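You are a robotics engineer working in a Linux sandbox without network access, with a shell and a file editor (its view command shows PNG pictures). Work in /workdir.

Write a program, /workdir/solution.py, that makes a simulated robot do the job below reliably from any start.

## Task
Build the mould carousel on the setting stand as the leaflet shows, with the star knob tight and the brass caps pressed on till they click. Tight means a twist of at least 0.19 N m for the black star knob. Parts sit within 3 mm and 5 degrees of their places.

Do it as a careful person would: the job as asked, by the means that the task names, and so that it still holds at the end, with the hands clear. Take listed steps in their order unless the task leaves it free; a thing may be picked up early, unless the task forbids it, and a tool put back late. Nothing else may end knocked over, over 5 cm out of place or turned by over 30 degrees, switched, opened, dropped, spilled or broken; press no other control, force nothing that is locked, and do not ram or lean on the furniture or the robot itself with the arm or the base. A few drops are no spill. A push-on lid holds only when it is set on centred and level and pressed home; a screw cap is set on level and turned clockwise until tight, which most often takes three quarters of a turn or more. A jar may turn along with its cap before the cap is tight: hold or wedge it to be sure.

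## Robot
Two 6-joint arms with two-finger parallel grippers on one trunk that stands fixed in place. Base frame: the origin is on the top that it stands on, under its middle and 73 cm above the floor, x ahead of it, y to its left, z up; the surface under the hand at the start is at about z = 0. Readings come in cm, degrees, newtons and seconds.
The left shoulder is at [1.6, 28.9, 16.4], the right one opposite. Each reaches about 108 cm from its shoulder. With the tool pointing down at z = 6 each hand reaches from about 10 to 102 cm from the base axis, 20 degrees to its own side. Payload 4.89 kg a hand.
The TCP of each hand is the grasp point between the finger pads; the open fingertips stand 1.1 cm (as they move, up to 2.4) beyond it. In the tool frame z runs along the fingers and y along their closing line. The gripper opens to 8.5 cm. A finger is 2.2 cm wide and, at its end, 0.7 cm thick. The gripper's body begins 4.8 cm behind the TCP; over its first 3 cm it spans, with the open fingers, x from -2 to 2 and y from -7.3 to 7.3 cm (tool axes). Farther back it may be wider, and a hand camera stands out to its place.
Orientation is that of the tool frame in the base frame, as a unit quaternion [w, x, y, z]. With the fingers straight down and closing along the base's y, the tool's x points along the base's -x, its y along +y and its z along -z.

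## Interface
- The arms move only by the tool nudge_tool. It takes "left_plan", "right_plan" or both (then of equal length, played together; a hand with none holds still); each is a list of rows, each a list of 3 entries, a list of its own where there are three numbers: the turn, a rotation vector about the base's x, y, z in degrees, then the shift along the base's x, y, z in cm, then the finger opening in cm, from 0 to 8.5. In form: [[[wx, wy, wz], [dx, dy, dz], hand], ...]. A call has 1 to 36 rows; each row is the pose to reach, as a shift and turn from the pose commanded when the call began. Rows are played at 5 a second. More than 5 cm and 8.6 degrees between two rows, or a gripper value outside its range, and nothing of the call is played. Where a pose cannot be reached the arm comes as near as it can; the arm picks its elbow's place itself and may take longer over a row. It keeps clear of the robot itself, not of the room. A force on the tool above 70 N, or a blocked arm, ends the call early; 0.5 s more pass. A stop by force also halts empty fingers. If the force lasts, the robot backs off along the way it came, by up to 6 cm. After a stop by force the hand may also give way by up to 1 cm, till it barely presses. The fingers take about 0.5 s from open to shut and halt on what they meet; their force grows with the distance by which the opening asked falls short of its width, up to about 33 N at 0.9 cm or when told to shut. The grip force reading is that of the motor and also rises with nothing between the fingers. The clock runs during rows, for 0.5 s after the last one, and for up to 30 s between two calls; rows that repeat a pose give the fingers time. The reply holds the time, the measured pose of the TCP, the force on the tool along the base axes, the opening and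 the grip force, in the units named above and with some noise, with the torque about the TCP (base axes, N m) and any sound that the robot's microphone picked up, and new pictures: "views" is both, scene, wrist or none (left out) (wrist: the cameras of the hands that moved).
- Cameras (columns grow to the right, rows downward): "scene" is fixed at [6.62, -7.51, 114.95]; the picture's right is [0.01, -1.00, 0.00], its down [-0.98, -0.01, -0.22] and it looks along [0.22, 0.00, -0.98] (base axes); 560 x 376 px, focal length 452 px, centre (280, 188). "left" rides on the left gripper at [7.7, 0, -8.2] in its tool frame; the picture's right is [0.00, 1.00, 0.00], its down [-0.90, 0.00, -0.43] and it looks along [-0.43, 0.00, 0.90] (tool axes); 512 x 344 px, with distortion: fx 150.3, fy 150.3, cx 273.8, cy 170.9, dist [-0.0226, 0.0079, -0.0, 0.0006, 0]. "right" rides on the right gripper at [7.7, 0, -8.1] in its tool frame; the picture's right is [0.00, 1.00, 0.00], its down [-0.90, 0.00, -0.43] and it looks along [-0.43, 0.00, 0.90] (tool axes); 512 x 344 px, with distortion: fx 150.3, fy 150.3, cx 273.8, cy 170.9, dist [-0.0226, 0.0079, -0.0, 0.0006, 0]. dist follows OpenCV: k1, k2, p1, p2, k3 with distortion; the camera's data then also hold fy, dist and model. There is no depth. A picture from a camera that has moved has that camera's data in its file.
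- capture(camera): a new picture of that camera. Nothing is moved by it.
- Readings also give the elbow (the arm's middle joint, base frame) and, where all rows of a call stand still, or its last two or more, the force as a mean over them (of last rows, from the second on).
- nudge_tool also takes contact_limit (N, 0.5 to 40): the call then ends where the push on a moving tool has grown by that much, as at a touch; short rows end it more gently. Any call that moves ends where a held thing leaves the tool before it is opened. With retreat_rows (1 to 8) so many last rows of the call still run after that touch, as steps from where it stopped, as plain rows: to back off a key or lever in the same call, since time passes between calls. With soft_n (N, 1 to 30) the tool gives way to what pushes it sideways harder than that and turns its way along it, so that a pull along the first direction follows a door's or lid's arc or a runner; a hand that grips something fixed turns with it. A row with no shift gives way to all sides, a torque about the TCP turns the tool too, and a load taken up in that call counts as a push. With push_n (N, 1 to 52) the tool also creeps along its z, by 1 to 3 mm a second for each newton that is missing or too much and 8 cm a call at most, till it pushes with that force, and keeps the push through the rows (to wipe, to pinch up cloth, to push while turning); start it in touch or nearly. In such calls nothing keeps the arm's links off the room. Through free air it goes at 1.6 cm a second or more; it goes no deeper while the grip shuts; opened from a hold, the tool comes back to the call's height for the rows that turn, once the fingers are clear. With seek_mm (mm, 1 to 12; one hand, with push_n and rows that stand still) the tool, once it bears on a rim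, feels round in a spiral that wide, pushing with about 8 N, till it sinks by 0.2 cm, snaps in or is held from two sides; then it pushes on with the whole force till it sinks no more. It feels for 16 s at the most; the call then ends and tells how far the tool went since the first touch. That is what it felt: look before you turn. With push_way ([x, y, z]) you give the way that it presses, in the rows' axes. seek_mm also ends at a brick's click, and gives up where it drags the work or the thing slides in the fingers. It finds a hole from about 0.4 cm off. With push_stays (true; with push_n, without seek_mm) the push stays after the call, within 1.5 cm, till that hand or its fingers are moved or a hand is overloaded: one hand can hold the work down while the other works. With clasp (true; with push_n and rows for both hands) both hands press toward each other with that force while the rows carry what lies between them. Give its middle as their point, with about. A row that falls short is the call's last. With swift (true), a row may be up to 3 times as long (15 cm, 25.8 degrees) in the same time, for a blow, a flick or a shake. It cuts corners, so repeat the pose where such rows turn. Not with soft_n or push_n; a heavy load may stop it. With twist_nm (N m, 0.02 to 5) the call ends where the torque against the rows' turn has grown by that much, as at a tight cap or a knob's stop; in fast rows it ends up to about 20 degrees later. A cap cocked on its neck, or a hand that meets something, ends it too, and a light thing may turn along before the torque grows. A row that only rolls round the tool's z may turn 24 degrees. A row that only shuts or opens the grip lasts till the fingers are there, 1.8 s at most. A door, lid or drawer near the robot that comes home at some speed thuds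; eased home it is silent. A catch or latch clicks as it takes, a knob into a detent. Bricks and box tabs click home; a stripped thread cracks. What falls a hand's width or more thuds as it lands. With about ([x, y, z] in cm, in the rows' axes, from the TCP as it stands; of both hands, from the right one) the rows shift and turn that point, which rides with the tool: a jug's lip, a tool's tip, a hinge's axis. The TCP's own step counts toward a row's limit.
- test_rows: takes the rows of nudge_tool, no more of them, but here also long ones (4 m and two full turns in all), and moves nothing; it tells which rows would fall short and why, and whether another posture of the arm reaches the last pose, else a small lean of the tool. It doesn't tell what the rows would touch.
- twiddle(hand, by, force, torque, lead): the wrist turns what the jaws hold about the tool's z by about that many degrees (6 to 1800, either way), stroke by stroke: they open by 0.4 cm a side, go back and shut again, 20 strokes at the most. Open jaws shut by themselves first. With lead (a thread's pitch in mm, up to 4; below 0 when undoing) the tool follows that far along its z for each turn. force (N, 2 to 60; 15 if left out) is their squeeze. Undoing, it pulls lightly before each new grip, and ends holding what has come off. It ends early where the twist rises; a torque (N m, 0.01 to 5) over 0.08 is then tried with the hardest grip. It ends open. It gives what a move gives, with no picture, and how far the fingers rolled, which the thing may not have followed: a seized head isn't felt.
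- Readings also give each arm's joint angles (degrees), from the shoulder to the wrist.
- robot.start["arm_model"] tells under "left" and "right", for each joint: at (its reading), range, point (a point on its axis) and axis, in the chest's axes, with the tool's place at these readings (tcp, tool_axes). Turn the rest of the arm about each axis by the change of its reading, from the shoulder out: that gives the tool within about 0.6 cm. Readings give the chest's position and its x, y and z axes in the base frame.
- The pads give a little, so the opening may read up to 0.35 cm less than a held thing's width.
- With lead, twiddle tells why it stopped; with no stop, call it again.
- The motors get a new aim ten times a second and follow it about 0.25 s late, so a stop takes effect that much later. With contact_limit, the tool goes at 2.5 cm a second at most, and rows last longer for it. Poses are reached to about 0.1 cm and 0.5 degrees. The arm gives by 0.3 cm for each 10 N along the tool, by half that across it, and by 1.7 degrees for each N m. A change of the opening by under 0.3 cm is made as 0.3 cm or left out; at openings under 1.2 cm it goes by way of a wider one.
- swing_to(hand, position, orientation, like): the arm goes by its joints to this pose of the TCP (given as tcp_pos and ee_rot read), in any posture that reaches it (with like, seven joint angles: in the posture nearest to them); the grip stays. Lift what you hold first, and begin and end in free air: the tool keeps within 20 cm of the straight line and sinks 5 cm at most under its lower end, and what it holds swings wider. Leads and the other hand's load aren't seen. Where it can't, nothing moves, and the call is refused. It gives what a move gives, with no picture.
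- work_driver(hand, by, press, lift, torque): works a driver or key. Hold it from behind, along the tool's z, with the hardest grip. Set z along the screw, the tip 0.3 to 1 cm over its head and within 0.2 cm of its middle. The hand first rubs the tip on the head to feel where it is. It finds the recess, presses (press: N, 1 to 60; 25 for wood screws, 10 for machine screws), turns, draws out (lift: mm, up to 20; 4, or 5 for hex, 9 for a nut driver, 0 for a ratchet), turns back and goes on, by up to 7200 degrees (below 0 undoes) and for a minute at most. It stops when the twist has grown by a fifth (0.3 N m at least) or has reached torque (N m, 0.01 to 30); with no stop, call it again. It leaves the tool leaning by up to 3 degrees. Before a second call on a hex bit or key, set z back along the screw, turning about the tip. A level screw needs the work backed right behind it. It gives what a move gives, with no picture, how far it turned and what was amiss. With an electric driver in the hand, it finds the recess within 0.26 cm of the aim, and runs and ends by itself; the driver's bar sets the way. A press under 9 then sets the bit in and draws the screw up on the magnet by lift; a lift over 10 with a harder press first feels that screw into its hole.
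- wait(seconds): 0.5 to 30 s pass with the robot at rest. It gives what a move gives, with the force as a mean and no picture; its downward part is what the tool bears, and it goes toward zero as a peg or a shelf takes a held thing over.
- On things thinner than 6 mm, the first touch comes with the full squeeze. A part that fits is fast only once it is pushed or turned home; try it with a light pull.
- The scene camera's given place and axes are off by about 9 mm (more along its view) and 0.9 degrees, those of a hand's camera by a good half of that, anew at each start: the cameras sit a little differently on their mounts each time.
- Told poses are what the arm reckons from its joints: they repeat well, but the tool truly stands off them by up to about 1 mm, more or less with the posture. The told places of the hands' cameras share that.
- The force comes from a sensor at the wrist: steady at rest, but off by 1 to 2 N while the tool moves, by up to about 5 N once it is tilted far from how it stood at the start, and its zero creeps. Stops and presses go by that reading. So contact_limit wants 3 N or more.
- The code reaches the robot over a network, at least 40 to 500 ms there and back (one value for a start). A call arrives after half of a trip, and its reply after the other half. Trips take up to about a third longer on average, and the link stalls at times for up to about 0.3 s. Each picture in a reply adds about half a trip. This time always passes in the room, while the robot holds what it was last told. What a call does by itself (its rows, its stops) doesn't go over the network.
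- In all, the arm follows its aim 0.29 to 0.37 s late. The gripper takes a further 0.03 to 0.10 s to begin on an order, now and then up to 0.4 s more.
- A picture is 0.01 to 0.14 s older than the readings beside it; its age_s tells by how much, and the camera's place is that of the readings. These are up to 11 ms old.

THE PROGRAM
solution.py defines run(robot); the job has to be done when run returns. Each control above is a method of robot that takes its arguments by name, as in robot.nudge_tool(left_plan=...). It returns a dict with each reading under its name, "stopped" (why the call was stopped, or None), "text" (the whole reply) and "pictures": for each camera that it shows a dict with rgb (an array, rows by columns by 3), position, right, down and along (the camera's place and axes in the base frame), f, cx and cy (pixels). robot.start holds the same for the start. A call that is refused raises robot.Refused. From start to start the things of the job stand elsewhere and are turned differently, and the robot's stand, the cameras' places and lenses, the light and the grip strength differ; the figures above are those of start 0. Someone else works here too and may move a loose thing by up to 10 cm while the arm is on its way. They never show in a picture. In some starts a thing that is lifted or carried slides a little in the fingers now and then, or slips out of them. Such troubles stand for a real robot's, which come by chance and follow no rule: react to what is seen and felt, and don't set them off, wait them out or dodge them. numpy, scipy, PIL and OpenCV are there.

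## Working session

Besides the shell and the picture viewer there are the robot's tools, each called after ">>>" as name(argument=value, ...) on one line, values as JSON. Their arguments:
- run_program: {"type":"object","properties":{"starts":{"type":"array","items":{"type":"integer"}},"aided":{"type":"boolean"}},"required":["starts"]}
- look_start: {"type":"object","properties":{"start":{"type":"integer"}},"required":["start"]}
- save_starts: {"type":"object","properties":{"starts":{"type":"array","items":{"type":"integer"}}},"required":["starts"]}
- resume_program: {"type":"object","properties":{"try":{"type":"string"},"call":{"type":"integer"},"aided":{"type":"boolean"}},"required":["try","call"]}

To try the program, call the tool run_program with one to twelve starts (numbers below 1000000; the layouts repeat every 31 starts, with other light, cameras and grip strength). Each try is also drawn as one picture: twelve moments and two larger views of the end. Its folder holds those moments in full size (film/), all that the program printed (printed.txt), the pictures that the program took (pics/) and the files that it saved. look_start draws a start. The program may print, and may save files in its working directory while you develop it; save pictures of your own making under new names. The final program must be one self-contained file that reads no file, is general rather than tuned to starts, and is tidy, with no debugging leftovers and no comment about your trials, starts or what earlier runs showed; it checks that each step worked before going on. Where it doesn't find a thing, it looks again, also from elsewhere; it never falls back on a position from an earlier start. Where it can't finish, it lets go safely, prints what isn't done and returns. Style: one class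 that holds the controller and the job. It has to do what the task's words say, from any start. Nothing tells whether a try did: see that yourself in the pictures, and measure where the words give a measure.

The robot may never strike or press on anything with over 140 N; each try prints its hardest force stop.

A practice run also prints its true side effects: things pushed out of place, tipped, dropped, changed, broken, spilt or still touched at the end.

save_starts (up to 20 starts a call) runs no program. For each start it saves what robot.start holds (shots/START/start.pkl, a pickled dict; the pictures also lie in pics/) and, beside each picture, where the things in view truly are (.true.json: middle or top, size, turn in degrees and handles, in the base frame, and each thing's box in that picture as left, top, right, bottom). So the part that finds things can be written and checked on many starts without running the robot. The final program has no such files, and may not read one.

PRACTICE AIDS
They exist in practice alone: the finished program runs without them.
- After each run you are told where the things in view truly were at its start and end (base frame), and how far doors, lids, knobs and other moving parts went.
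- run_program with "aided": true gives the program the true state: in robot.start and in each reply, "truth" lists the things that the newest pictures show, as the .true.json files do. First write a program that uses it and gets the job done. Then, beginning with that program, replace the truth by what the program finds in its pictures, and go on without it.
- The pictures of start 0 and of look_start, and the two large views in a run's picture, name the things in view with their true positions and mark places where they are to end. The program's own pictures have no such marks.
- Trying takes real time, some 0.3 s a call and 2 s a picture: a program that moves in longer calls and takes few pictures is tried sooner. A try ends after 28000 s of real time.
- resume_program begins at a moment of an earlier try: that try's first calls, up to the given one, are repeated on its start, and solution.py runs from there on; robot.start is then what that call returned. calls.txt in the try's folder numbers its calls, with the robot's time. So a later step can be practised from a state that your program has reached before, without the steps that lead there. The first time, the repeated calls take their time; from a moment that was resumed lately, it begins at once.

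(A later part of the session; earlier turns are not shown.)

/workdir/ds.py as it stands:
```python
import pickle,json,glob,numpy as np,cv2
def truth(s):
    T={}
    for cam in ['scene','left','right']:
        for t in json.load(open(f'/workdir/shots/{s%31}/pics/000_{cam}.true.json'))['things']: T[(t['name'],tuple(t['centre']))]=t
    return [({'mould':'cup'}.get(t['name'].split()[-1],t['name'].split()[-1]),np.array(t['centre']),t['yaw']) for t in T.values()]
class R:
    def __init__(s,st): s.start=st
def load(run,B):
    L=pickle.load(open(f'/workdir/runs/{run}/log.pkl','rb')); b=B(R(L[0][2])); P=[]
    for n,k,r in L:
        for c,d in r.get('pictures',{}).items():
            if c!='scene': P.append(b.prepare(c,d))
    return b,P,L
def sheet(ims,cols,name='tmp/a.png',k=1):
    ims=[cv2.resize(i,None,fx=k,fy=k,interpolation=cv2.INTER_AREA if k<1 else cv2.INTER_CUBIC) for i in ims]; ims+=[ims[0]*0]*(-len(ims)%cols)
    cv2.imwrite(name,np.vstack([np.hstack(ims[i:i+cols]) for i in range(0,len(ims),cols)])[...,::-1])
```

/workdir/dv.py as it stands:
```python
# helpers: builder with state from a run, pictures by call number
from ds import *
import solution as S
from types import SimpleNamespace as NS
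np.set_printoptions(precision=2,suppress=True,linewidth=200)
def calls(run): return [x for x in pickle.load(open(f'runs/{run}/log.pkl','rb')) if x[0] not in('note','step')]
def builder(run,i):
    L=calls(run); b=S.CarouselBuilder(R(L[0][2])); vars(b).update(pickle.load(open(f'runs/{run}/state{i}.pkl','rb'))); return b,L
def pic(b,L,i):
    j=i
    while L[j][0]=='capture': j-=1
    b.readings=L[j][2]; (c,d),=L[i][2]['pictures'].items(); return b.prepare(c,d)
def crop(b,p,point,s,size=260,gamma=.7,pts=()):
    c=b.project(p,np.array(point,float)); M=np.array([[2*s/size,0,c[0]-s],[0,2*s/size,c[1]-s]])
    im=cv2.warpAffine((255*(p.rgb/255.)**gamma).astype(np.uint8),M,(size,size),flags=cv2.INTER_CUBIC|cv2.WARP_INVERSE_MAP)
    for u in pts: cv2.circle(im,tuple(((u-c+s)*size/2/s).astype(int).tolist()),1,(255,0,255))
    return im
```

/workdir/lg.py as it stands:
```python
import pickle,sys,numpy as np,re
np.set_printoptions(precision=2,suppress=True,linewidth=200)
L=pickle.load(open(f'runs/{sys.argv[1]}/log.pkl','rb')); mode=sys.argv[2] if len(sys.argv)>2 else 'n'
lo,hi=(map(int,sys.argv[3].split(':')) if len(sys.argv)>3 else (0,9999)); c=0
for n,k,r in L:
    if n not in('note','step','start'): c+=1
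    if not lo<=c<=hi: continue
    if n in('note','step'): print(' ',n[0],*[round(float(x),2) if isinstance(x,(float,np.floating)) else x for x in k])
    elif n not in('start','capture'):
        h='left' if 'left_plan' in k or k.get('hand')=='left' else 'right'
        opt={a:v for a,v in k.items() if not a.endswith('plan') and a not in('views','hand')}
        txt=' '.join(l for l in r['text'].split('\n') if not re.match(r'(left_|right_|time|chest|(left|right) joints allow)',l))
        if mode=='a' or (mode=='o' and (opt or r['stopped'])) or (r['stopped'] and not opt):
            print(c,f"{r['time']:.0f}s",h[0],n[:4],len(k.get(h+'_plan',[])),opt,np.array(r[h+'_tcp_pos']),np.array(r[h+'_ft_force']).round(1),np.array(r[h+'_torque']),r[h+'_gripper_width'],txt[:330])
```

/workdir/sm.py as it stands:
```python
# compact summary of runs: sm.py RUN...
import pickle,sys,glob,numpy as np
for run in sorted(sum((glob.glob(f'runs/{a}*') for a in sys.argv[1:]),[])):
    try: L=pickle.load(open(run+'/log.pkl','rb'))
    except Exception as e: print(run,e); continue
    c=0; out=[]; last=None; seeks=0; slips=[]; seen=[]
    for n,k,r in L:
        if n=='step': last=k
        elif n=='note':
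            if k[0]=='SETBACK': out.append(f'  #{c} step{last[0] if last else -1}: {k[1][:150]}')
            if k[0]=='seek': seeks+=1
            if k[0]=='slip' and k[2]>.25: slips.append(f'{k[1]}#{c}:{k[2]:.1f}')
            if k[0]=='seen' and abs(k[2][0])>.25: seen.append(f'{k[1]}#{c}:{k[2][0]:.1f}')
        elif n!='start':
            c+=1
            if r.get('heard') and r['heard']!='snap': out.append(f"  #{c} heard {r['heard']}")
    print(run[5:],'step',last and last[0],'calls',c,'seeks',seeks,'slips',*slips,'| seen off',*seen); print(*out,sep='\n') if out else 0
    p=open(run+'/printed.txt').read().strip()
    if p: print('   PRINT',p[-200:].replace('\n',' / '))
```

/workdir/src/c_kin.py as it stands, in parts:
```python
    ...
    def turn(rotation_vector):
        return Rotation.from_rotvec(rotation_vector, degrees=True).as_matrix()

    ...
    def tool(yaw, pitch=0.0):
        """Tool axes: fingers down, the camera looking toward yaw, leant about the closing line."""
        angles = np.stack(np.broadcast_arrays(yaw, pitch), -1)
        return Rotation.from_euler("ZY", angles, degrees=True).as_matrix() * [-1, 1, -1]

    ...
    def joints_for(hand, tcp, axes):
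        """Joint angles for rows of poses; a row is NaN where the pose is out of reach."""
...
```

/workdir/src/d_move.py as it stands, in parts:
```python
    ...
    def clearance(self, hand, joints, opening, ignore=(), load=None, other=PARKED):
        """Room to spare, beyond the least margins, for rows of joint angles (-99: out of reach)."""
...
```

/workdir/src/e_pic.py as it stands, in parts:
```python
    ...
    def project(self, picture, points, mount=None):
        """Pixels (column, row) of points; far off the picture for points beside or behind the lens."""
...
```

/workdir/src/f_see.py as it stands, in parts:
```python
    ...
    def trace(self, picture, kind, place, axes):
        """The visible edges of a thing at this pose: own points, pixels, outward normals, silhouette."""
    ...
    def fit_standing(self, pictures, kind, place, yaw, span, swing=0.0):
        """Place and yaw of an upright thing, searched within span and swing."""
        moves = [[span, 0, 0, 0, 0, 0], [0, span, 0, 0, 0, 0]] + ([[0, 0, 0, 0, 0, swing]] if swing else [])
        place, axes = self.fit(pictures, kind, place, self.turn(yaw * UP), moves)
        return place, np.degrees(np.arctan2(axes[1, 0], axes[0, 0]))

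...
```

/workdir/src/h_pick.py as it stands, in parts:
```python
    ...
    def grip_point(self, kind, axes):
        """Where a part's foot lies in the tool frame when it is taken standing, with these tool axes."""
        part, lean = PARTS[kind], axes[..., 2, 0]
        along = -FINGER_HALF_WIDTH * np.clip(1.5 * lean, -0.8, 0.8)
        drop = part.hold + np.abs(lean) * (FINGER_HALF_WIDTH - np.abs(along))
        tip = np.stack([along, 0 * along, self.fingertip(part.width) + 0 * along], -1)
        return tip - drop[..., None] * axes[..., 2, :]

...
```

```bash
cd /workdir && sed -i 's/txt\[:330\]/re.sub(r"stopped in row|\\(\\w+ hand\\)|; the commanded.*|by as much as was asked|the \\w+ tool went since the first|, or is held from two sides","",txt)[:200]/' lg.py && python lg.py 010_start13 a 57:62; python lg.py 010_start17 a 280:314 | grep -v "{} " ; python lg.py 010_start17 a 281:284;  python lg.py 010_start20 o 296:331; python lg.py 010_start0 a 348:354
```

```text
57 171s r nudg 7 {'contact_limit': 5} [33.65 -5.32  4.48] [-0.1 -0.1  0.6] [ 0.02 -0.02  0.01] 5.6 
58 173s r nudg 2 {} [33.65 -5.32  4.49] [ 0.  -0.4  1. ] [0.09 0.04 0.01] 4.04 
60 175s r nudg 4 {} [33.61 -5.34 10.4 ] [ 0.1 -0.2  0.2] [ 0.04  0.01 -0.02] 2.79  4 : the held thing left the tool
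  n SETBACK the cup did not come up with the hand
61 176s r nudg 2 {} [33.62 -5.34 10.39] [ 0.  -0.3  0. ] [ 0.06  0.   -0.03] 5.28 
62 178s r nudg 4 {} [33.56 -5.39 21.05] [0.1 0.2 0. ] [-0.01  0.01 -0.01] 5.28 
280 720s r nudg 6 {'contact_limit': 5} [ 33.06 -18.98   2.3 ] [ 0.1  0.4 -0.4] [-0.04  0.01  0.  ] 6.89 
  n SETBACK the ring did not come up with the hand
290 738s r nudg 6 {'contact_limit': 5} [ 23.64 -21.23   2.23] [ 0.3 -0.5  0.3] [ 0.09  0.07 -0.02] 6.89 
  n slip ring -0.17 [ 0.02 -0.    2.24] -0.04
301 758s r nudg 16 {'contact_limit': 5} [38.12  5.04 14.09] [ 0.   0.  -0.8] [ 0.01  0.01 -0.01] 5.08  4 : the force on the tool changed 
  n down [0.03 0.05 6.25]
302 768s r nudg 3 {'push_n': 9, 'seek_mm': 5} [38.05  5.04 13.5 ] [-0.2  1.6  1. ] [-0.07  0.01 -0.01] 5.04  touch: [-0.1, -0.05, -0.33]  3 : it sank and bears again
  n seek [-0.02  0.08  5.66]
303 777s r nudg 3 {'push_n': 9, 'seek_mm': 5} [37.9   5.06 13.51] [0.2 2.1 0.6] [-0.04  0.04 -0.01] 5.04  touch: [-0.19, -0.03, 0.03]  3 : it sank and bears again
  n seek [-0.15  0.12  5.67]
304 780s r nudg 4 {'contact_limit': 20} [37.93  5.04 15.73] [ 0.   0.5 -0.4] [-0.06  0.01 -0.03] 5.04 
  n slip ring -0.41 [ 0.02 -0.    2.24] -0.04
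309 787s r nudg 16 {'contact_limit': 5} [38.11  5.05 13.55] [-0.4  1.4  1. ] [-0.07  0.01 -0.02] 5.04  5 : the force on the tool changed 
  n down [0.02 0.06 5.71]
310 796s r nudg 3 {'push_n': 9, 'seek_mm': 8} [37.93  5.1  13.51] [0.6 1.3 0.8] [ 0.01  0.   -0.01] 5.04  touch: [-0.19, 0.05, -0.03]  3 : it sank and bears again
  n seek [-0.14  0.13  5.67]
311 802s r nudg 3 {'push_n': 9, 'seek_mm': 8} [37.95  5.26 13.43] [ 0.1 -1.7  1.8] [-0.08  0.    0.  ] 5.04  touch: [0.0, 0.13, -0.08]  3 : it sank and bears again
  n seek [-0.12  0.25  5.59]
312 804s r nudg 4 {'contact_limit': 20} [37.92  5.33 15.69] [ 0.2  0.5 -1. ] [-0.07  0.05 -0.03] 5.04 
  n slip ring -0.41 [ 0.02 -0.    2.24] -0.04
  n SETBACK the ring does not slide on
281 722s r nudg 2 {} [ 33.06 -18.98   2.31] [ 0.9  0.4 -0.5] [-0.04  0.08 -0.02] 5.21 
283 724s r nudg 4 {} [ 33.06 -19.02   6.51] [-0.4  0.5 -0.7] [-0.05 -0.03 -0.03] 3.89  4 : the held thing left the tool
  n SETBACK the ring did not come up with the hand
284 726s r nudg 2 {} [ 33.07 -19.01   6.49] [ 0.   0.6 -0.6] [-0.07  0.02 -0.03] 6.49 
296 665s r nudg 3 {'push_n': 9, 'seek_mm': 5} [ 42.33 -41.05  13.29] [1.7 0.5 0. ] [-0.16 -0.08 -0.01] 5.04  touch: [-0.16, -0.09, -0.03]  3 : it sank and bears again
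  n seek [-0.05  0.24  5.48]
297 667s r nudg 4 {'contact_limit': 20} [ 42.31 -41.06  15.74] [-0.1  0.4 -0.7] [-0.04 -0.02 -0.01] 5.04 
  n slip ring 0.31 [-0.04  0.    2.52] 0.01
303 674s r nudg 16 {'contact_limit': 5} [ 42.37 -41.31  13.31] [-0.7  1.2 -1.8] [-0.17 -0.07  0.  ] 5.04  6 : the force on the tool changed 
  n down [-0.03 -0.01  5.19]
304 679s r nudg 3 {'push_n': 9, 'seek_mm': 8} [ 42.52 -41.01  13.15] [-1.8 -1.1  0.4] [-0.07  0.01 -0.01] 5.04  touch: [0.06, 0.3, -0.12]  3 : it sank and bears again
  n seek [0.08 0.29 5.03]
305 685s r nudg 3 {'push_n': 9, 'seek_mm': 8} [ 42.33 -41.04  13.12] [ 1.3 -0.8 -0.1] [-0.11 -0.09 -0.01] 5.04  touch: [-0.16, -0.02, -0.03]  3 : it sank and bears again
  n seek [-0.06  0.25  5.  ]
306 687s r nudg 4 {'contact_limit': 20} [ 42.33 -41.01  16.03] [ 0.2  0.3 -1.1] [-0.03  0.02  0.  ] 5.04 
  n slip ring -0.15 [-0.04  0.    2.52] 0.01
  n SETBACK the ring does not slide on
309 693s r nudg 6 {'contact_limit': 4} [ 32.02 -12.69   2.43] [0.2 0.6 0.8] [-0.11  0.04  0.01] 5.04  6 : the force on the tool changed 
315 717s r nudg 6 {'contact_limit': 5} [ 13.38 -73.51   2.22] [0.3 0.4 0.2] [-0.05  0.02  0.01] 6.84 
  n slip ring -0.09 [0.   0.   2.22] 0.06
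326 732s r nudg 16 {'contact_limit': 5} [ 42.48 -41.32  14.2 ] [-0.6  0.4  1.2] [-0.08 -0.01  0.02] 5.0  4 : the force on the tool changed 
  n down [0.03 0.04 6.38]
327 742s r nudg 3 {'push_n': 9, 'seek_mm': 5} [ 42.35 -40.9    7.73] [-0.5  0.6  2.1] [-0.06 -0.03  0.  ] 5.0  touch: [-0.19, 0.36, -6.44]  3 : it sank and bears again
  n seek [-0.1   0.44 -0.09]
  n seen ring [-0.74  0.35]
  s 7 ('ring', 2) 330
349 733s l nudg 7 {'contact_limit': 5} [ 32.16 -17.59   4.46] [ 0.7  0.3 -0.6] [-0.06  0.07 -0.01] 5.72 
350 735s l nudg 2 {} [ 32.16 -17.59   4.49] [0.5 0.  0. ] [-0.03  0.04 -0.02] 4.16 
352 736s l nudg 4 {} [ 32.11 -17.6   10.35] [ 0.3  0.1 -1.6] [-0.02  0.02 -0.01] 4.16 
353 738s l nudg 9 {} [42.42 -9.52 19.36] [ 0.1  0.1 -0.7] [-0.02 -0.02 -0.01] 2.81 heard: thud  5 : the held thing left the tool
  n SETBACK stopped in row 5 (left hand): the held thing left the tool; the commanded pose is now the measured one
354 740s l nudg 2 {} [42.42 -9.51 19.36] [ 0.2  0.  -0.8] [-0.02 -0.01 -0.02] 5.32 
```

```bash
cd /workdir && cat > t_pl.py <<'E'
from dv import *
ims=[]
for run in ('010_start17','010_start20','010_start0','010_start13'):
    b,L=builder(run,6); LL=pickle.load(open(f'runs/{run}/log.pkl','rb')); c5=[k[2] for n,k,r in LL if n=='step' and k[0]==5][0]
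    idx=[i for i,x in enumerate(L) if x[0]=='capture' and i>c5][:6]; plate=[t for t in b.fitted if t.kind=='plate'][0]
    print(run,[ (k[1],k[2][:2],round(k[3],2)) for n,k,r in LL if n=='note' and k[0]=='plate'],b.spindle,b.mount)
    for i in idx:
        p=pic(b,L,i); pl,y=b.fit_standing([p],'plate',plate.place,plate.yaw,.4,4); print(' ',p.camera[0],(pl-b.stand.place)[:2],round(y,1),end='')
        if len(ims)<8 and i in idx[:4]: ims.append(crop(b,p,pl+[0,0,2],62,380,1,pts=b.trace(p,'plate',pl,b.turn(y*S.UP)).pixels))
    print()
sheet(ims,4)
E
python t_pl.py
```

```text
010_start17 [('left', array([ 0.03, -0.05]), np.float64(-2.71)), ('right', array([ 0.04, -0.05]), np.float64(-3.1))] {'left': array([35.72, -0.95,  0.  ]), 'right': array([35.66, -1.08,  0.  ])} {'left': array([-0.4 ,  0.04, -1.01, -0.01, -0.23,  0.43]), 'right': array([-0.21, -0.04, -0.01, -0.36,  0.62,  0.44])}
  l [0.06 0.05] -1.5  l [0.04 0.01] -3.3  l [0.1  0.04] -2.1  r [-0.03 -0.05] -2.1  r [-0.01 -0.17] -3.5  r [ 0.03 -0.11] -2.3
010_start20 [('right', array([ 0.03, -0.07]), np.float64(-73.96)), ('left', array([ 0.03, -0.07]), np.float64(-73.77))] {'left': array([ 35.56, -40.99,   0.  ]), 'right': array([ 35.81, -41.06,   0.  ])} {'left': array([-0.36,  0.13, -0.27,  0.23,  0.52,  0.11]), 'right': array([ 0.18,  0.12,  1.2 , -0.06, -0.16, -0.42])}
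  r [ 0.21 -0.01] -73.1  r [ 0.14 -0.1 ] -73.4  r [ 0.19 -0.02] -73.1  l [-0.08 -0.01] -74.0  l [-0.11 -0.06] -73.9  l [-0.08 -0.03] -73.7
010_start0 [('right', array([0.01, 0.01]), np.float64(-0.57)), ('left', array([-0.01,  0.  ]), np.float64(-0.23))] {'left': array([35.66, -0.95,  0.  ]), 'right': array([35.59, -1.1 ,  0.  ])} {'left': array([-0.45,  0.44,  0.67,  0.51,  0.01,  0.35]), 'right': array([-0.48, -0.7 ,  0.54,  0.51, -0.11,  0.3 ])}
  r [-0.06 -0.09] -0.9  r [-0.04 -0.05] -0.8  r [-0.05 -0.08] -0.2  l [-0.   0.1] 0.0  l [0.01 0.11] -0.7  l [0.09 0.07] 0.6
010_start13 [('right', array([-0.01, -0.07]), np.float64(-73.93)), ('left', array([ 0.03, -0.03]), np.float64(-74.06))] {'left': array([ 30.74, -15.95,   0.  ]), 'right': array([ 30.58, -16.02,   0.  ])} {'left': array([ 0.11, -0.75, -0.71, -0.01,  0.01,  0.08]), 'right': array([ 0.15,  0.04,  0.37,  0.58,  0.31, -0.18])}
  r [-0.09  0.  ] -74.7  r [-0.08 -0.09] -73.8  r [-0.02 -0.04] -73.0  l [0.13 0.01] -73.7  l [ 0.13 -0.03] -74.1  l [0.08 0.02] -74.4
```

View /workdir/tmp/a.png

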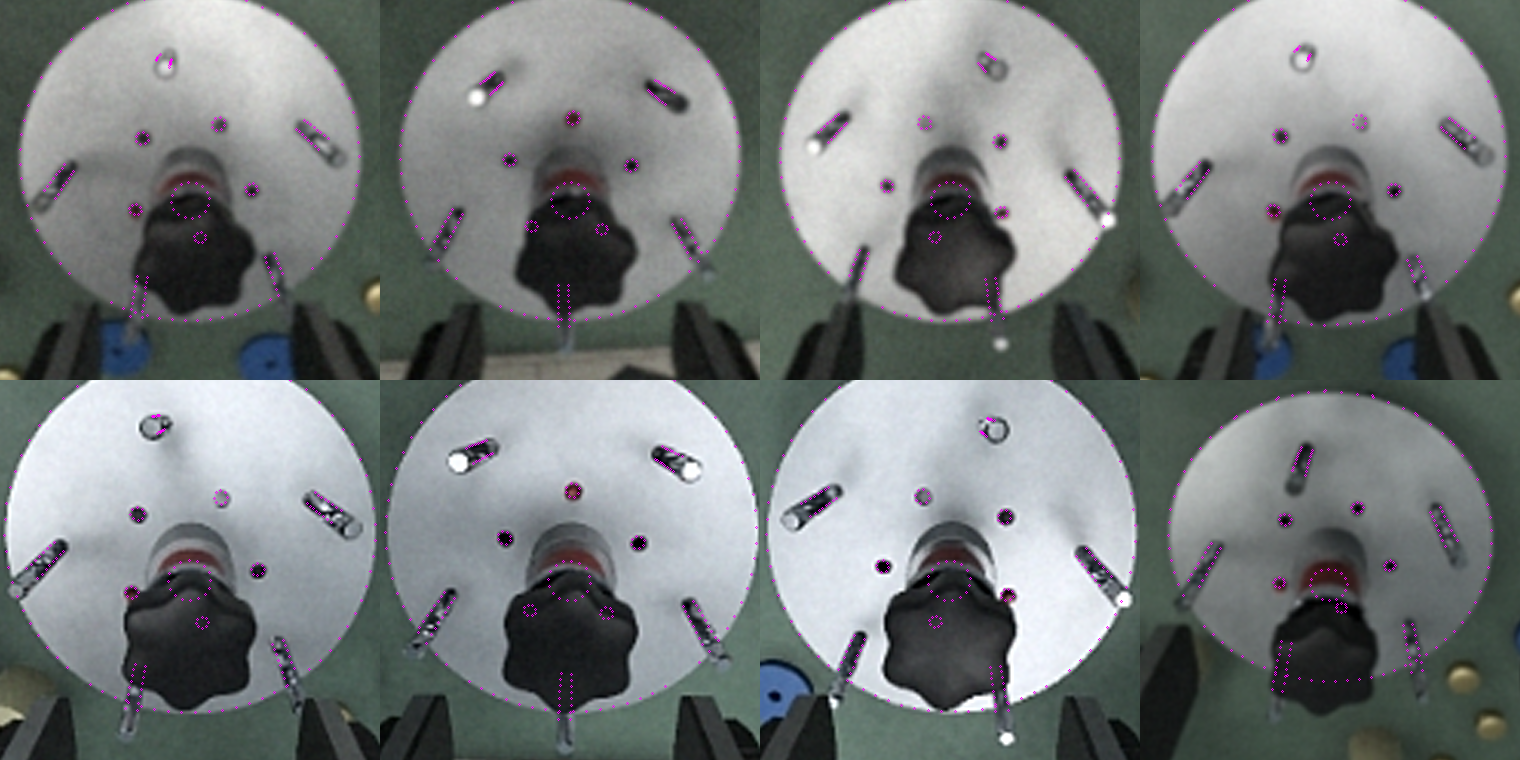

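```bash
cd /workdir
cat > t_hv.py <<'E'
from dv import *
def hovers(run):
    LL=pickle.load(open(f'runs/{run}/log.pkl','rb')); c=0; st=0; out=[]; done=set()
    for n,k,r in LL:
        if n=='step': st=k[0]
        elif n=='note':
            if k[0]=='slip' and st not in done: out.append((st,c,k)); done.add(st)
        elif n!='start': c+=1
    return out
if __name__=='__main__':
  ims=[]
  for run in ('010_start17','010_start20'):
    b,L=builder(run,6)
    for st,c,k in hovers(run):
        if st in (5,6,8,10,11,13,15,16,18):
            p=pic(b,L,c); q=b.pin_feet[p.camera][st%5]*[1,1,0]
            ims.append(crop(b,p,q+[0,0,11.5],45,255,.8,pts=b.project(p,q+np.array([5.6,12])[:,None]*S.UP)))
  sheet(ims,6)
E
python t_hv.py
```

```text
(no output)
```

View /workdir/tmp/a.png

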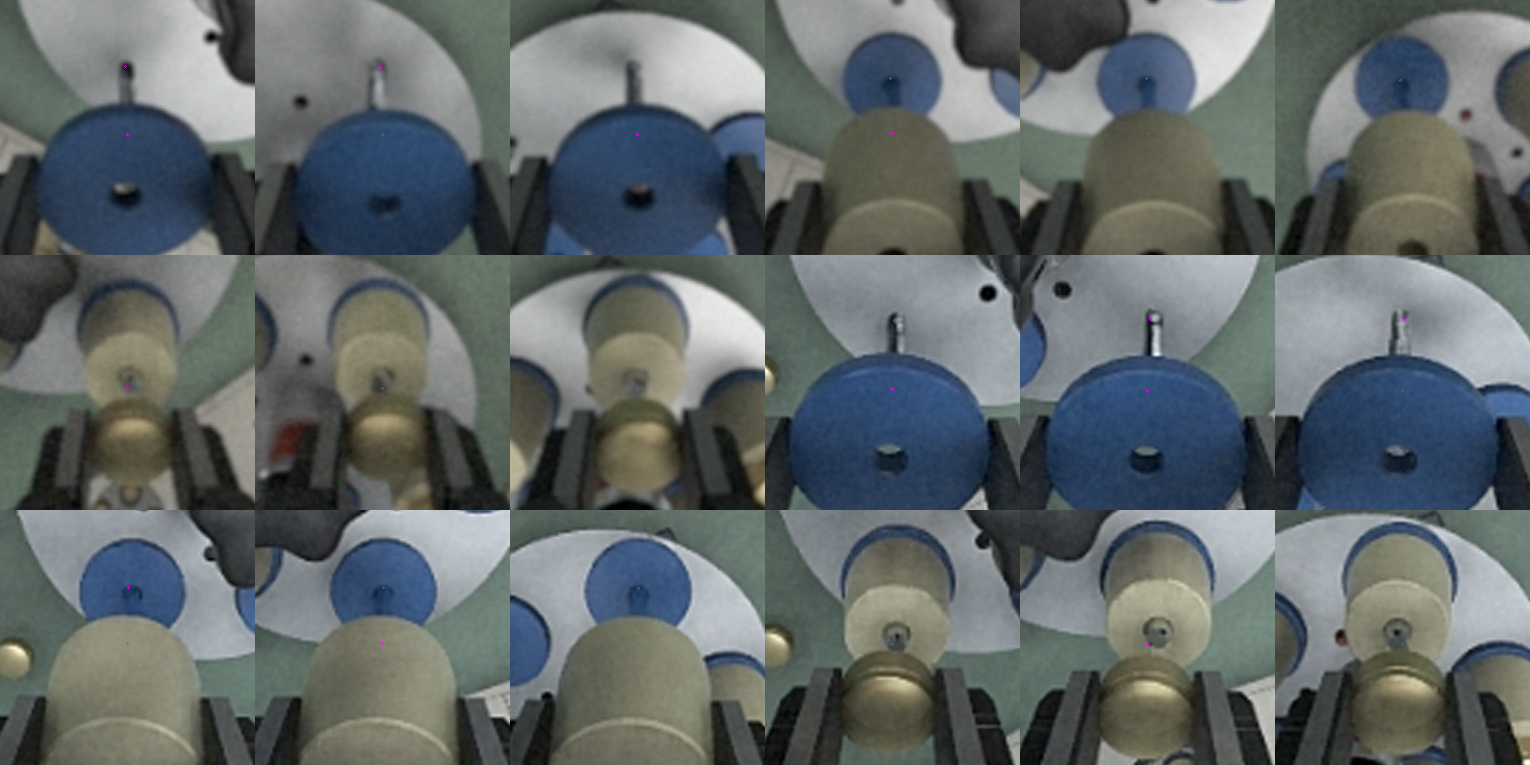

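```bash
cd /workdir && cat > t_r13.py <<'E'
from dv import *
b,L=builder('010_start13',9); b.readings=L[-2][2] if L[-1][0]=='capture' else L[-1][2]
print([j['range'] for j in L[0][2]['arm_model']['right']['joints']] if 'joints' in L[0][2]['arm_model']['right'] else L[0][2]['arm_model']['right'])
th=NS(kind='ring',place=np.array([3.2,-58.1,0]),yaw=0,votes=3)
yaws,pit=(v.ravel() for v in np.meshgrid(np.arange(0,360,5.),np.arange(-75,46,5.)))
axes=b.tool(yaws,pit); tcp=th.place-np.einsum('nij,nj->ni',axes,b.grip_point('ring',axes))
for h in S.HANDS:
    J=b.joints_for(h,tcp,axes); c=np.minimum(b.clearance(h,b.joints_for(h,tcp+.2*S.UP,axes),6.8,[th]),b.clearance(h,b.joints_for(h,tcp+4*S.UP,axes),6.8,[th]))
    print(h,np.isfinite(J).all(1).sum(),(c>0).sum())
    for i in np.argsort(-c)[:6]: print(yaws[i],pit[i],round(c[i],2),np.degrees(J[i]).round())
    print(sorted(set(pit[c>0])))
E
python t_r13.py
```

```text
{'at': [-48.3, -16.32, 0.0, 100.1, 83.9, 89.98, -48.31], 'range': [[-170.0, 170.0], [-95.0, 112.0], [0.0, 0.0], [2.0, 164.0], [-66.0, 273.0], [-170.0, 170.0], [-175.0, 175.0]], 'point': [[6.0, -42.0, 0.0], [16.3, -32.82, 0.0], [16.3, -32.82, 0.0], [-1.42, -32.62, 40.79], [24.5, -61.71, 45.03], [33.98, -53.27, 45.03], [40.65, -60.74, 35.05]], 'axis': [[0.0, 0.0, 1.0], [0.7466, 0.6652, 0.0], [0.0, 0.0, 0.0], [0.7466, 0.6652, 0.0], [-0.7466, -0.6652, 0.0], [-0.6652, 0.7466, -0.0019], [0.0016, -0.0012, -1.0]], 'slides': [False, False, False, False, False, False, False], 'tcp': [40.68, -60.76, 20.85], 'tool_axes': [[-1.0, -0.0002, -0.0016], [-0.0002, 1.0, -0.0012], [0.0016, -0.0012, -1.0]]}
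left 283 0
215.0 -55.0 -3.41 [ 72.  79.  29. 131.  38. -62.]
220.0 -55.0 -3.72 [ 72.  77.  35. 140.  41. -54.]
210.0 -55.0 -3.83 [ 72.  82.  21. 119.  37. -70.]
210.0 -60.0 -3.97 [ 71.  83.  22. 124.  32. -69.]
215.0 -60.0 -3.98 [ 71.  80.  30. 136.  34. -60.]
215.0 -50.0 -4.09 [ 73.  79.  27. 126.  43. -63.]
[]
right 370 0
45.0 -20.0 -0.92 [-146.  -27.  158.  111.   94.  170.]
200.0 45.0 -1.02 [-158.   -4.  149.  100.   89.    1.]
165.0 -50.0 -1.03 [-83.   1. 159. 136. 135. 122.]
200.0 40.0 -1.27 [-158.   -9.  152.  102.   89.    1.]
340.0 45.0 -1.48 [-88.  -3. 160. 136. 131. -61.]
160.0 -45.0 -1.48 [-88.  -3. 160. 136. 131. 119.]
[]
```

```bash
cd /workdir && ls && wc -l src/*.py && cat mk.sh dev1.py dev_tail.py && cat src/a_head.py src/b_class.py
```

```text
ba.py
base.py
dev1.py
dev_tail.py
ds.py
dv.py
e1.py
e2.py
e3.py
fake.py
geo.py
kin.py
lg.py
mk.sh
pics
pv.py
runs
shots
sm.py
solution.py
src
start0
t_ba.py
t_ba2.py
t_col.py
t_det.py
t_feas.py
t_hv.py
t_knob.py
t_ov.py
t_pl.py
t_r13.py
t_room.py
t_shape.py
t_why.py
t_world.py
tmp
x1.py
   73 src/a_head.py
   27 src/b_class.py
   98 src/c_kin.py
  215 src/d_move.py
   94 src/e_pic.py
  204 src/f_see.py
  212 src/g_world.py
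  156 src/h_pick.py
  230 src/i_fit.py
 1309 total
#!/bin/bash
cat src/*.py "$@" > solution.py

    def note(self, *a):
        self.robot.log.append(('note', a, {}))

STEPS = [(k, None) for k in ("collar", "plate", "sleeve", "washer", "knob")] + [(k, p) for k in ("ring", "cup", "cap") for p in range(5)]
def run(robot):
    import pickle, traceback
    robot = _Log(robot); b = CarouselBuilder(robot); first = 0
    def keep(i):
        pickle.dump({k: v for k, v in vars(b).items() if k not in ('robot', 'readings')}, open(f'state{i}.pkl', 'wb'))
        robot.log.append(('step', (i, STEPS[min(i, 19)], sum(n not in ('note', 'step', 'start') for n, _, _ in robot.log)), {}))
    try:
        if RESUME: vars(b).update(pickle.load(open(f'/workdir/runs/{RESUME[0]}/state{RESUME[1]}.pkl', 'rb'))); first = RESUME[1]
        else: b.survey()
        for i in range(first, LAST):
            keep(i); b.step(*STEPS[i])
        keep(LAST)
    except Exception: print(traceback.format_exc()[-600:])
    finally: robot.save()
RESUME = None
LAST = 20

class _Log:
    def __init__(s, robot):
        s._r = robot; s.start = robot.start; s.Refused = robot.Refused; s.log = [('start', {}, robot.start)]
    def __getattr__(s, n):
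        f = getattr(s._r, n)
        def call(**k):
            r = f(**k); s.log.append((n, k, r)); return r
        return call
    def save(s):
        import pickle; pickle.dump(s.log, open('log.pkl', 'wb'))
"""Builds the mould carousel on its setting stand with two arms and their wrist cameras.

Lengths are in cm, forces in N and angles in degrees (joint angles in radians).
Positions are in the base frame unless a name says otherwise.
"""
from collections import namedtuple
from functools import cache
from types import SimpleNamespace

import cv2
import numpy as np
from scipy import ndimage
from scipy.optimize import least_squares
from scipy.sparse.csgraph import shortest_path
from scipy.spatial import cKDTree
from scipy.spatial.transform import Rotation

UP = np.array([0.0, 0.0, 1.0])
HANDS = ("left", "right")

# The arms. The left one is the mirror image of the right one.
MIRROR = {"left": np.array([1.0, -1.0, 1.0]), "right": np.ones(3)}
SHOULDER = np.array([6.0, -42.0, 16.4])
UPPER_ARM, FOREARM, WRIST_OFFSET, WRIST_LINK, TOOL_LENGTH = 42.5, 39.2, 13.4, 10.0, 24.2
JOINT_RANGE = np.radians([[-160, 160], [-85, 105], [18, 160], [-55, 265], [20, 160], [-170, 170]])
PARKED = np.radians([0, -22, 42, 20, 90, 0])
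LENS = np.array([7.7, 0.0, -8.2])
PALM = 4.8
MAST = np.array([[0, 0, 3, 5.5], [0, 0, 9, 5.5], [5, 0, 13, 4.5], [-2, 0, 16, 5], [-5, 0, 26, 5],
                 [-7, 0, 35, 5], [-9, 0, 44, 5], [-11, 0, 53, 5], [-13, 0, 62, 5], [-14, 0, 71, 6],
                 [-13, 0, 84, 13]], float)

# Least gaps that planned poses keep, and the further gap kept on the way.
WALL_MARGIN, THING_MARGIN, ROBOT_MARGIN, OWN_MARGIN, TRAVEL_MARGIN = 0.9, 0.15, 2.5, 1.2, 1.6
UNSURVEYED_HEIGHT = 27.0
LEAFLET_WIDTH, LEAFLET_LENGTH, LEAFLET_SLOPE = 42.0, 31.0, 60.0

# Views that cover the table: hand, x, distance from the side wall (None: by the right arm's foot), yaw.
SURVEY_VIEWS = [("right", 22, 20, -90), ("right", 42, 18, 0), ("right", 58, 20, -30), ("right", 35, 42, 90),
                ("right", 22, 45, 170), ("left", 50, 88, 0), ("left", 30, 85, 90), ("left", 25, 60, 180),
                ("left", 45, 55, -60), ("left", 25, None, -140)]

# The parts: radius at the foot and at the top, height, radius of the bore, width between the pads,
# height of the fingertips over the foot when held, height of the foot when fitted, and colour.
# A colour is a range of greenness and one of blueness, both as log ratios against the table's tint.
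Part = namedtuple("Part", "foot top height bore width hold seat colour")
GREY = (-0.25, -0.055, -0.17, 0.17)
PARTS = {
    "collar": Part(2.2, 2.14, 1.0, 1.03, 4.4, 0.15, 4.0, (-0.2, 0.05, -2.0, -0.33)),
    "plate": Part(9.33, 9.33, 0.6, 0.0, 4.0, 1.9, 5.0, GREY),
    "sleeve": Part(1.6, 1.56, 3.0, 0.98, 3.2, 1.0, 8.6, (-2.0, -0.14, -3.0, -0.2)),
    "washer": Part(1.9, 1.87, 0.8, 1.02, 3.8, 0.15, 11.6, GREY),
    "knob": Part(2.25, 2.25, 3.2, 0.0, 4.3, 1.2, 12.4, GREY),
    "ring": Part(2.6, 2.55, 0.9, 0.4, 5.2, 0.15, 5.6, (-0.4, 0.05, 0.2, 2.0)),
    "cup": Part(2.3, 1.86, 4.6, 0.38, 4.1, 2.2, 6.5, (-0.11, 0.06, -0.45, -0.12)),
    "cap": Part(1.3, 1.23, 1.4, 0.0, 2.6, 0.25, 11.1, (-0.11, 0.09, -0.7, -0.13)),
    "stand": Part(9.2, 6.5, 0.65, 0.0, 0.0, 0.0, 0.0, GREY),
}
COUNTS = {"collar": 1, "plate": 1, "sleeve": 1, "washer": 1, "knob": 1, "ring": 5, "cup": 5, "cap": 5}
HUB_RADIUS, HUB_HEIGHT = 2.0, 3.6
PIN_CIRCLE, PIN_RADIUS, PIN_HEIGHT = 6.6, 0.3, 7.0
INDEX_CIRCLE, INDEX_TOP = 3.5, 6.1
DISC_RADIUS, DISC_TOP, SPINDLE_RADIUS, SPINDLE_TOP, STUD_TOP = 4.46, 4.0, 0.9, 11.9, 13.15
KNOB_DIP, KNOB_RIM, KNOB_UNDERSIDE, CAP_RIM = 0.38, 2.98, 1.8, 1.26
FINGER_HALF_WIDTH, FINGER_GAP = 1.1, 0.8
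CLEAR_RADIUS = 13.5
THREAD_PITCH, KNOB_TWIST = 0.125, 0.28
PITCHES = (0, -15, 15, -30, 30, -45, 45)
FIFTHS = np.arange(5) * 72.0

# An outline's points lie on a top edge, on a bottom edge, or on a mark such as a bore.
TOP_EDGE, BOTTOM_EDGE, MARK = range(3)


class Setback(Exception):
    """A step did not work; the message says what was seen or felt."""


class CarouselBuilder:
    """The controller of both arms and the job itself."""

    def __init__(self, robot):
        self.robot = robot
        self.readings = robot.start
        self.random = np.random.default_rng(0)
        self.opening = {hand: 8.5 for hand in HANDS}
        self.mount = {camera: np.zeros(6) for camera in HANDS}
        self.table_tint = {}
        self.back_wall = self.side_wall = None
        self.leaflet = self.clutter = self.stand = None
        self.unseen = self.unseen_origin = None
        self.spindle = {}
        self.pin_feet = {}
        self.last_seen = None
        self.loose = []
        self.fitted = []
        self.held = None

        self.sounds = []
        self.twist_zero = 0.0
```

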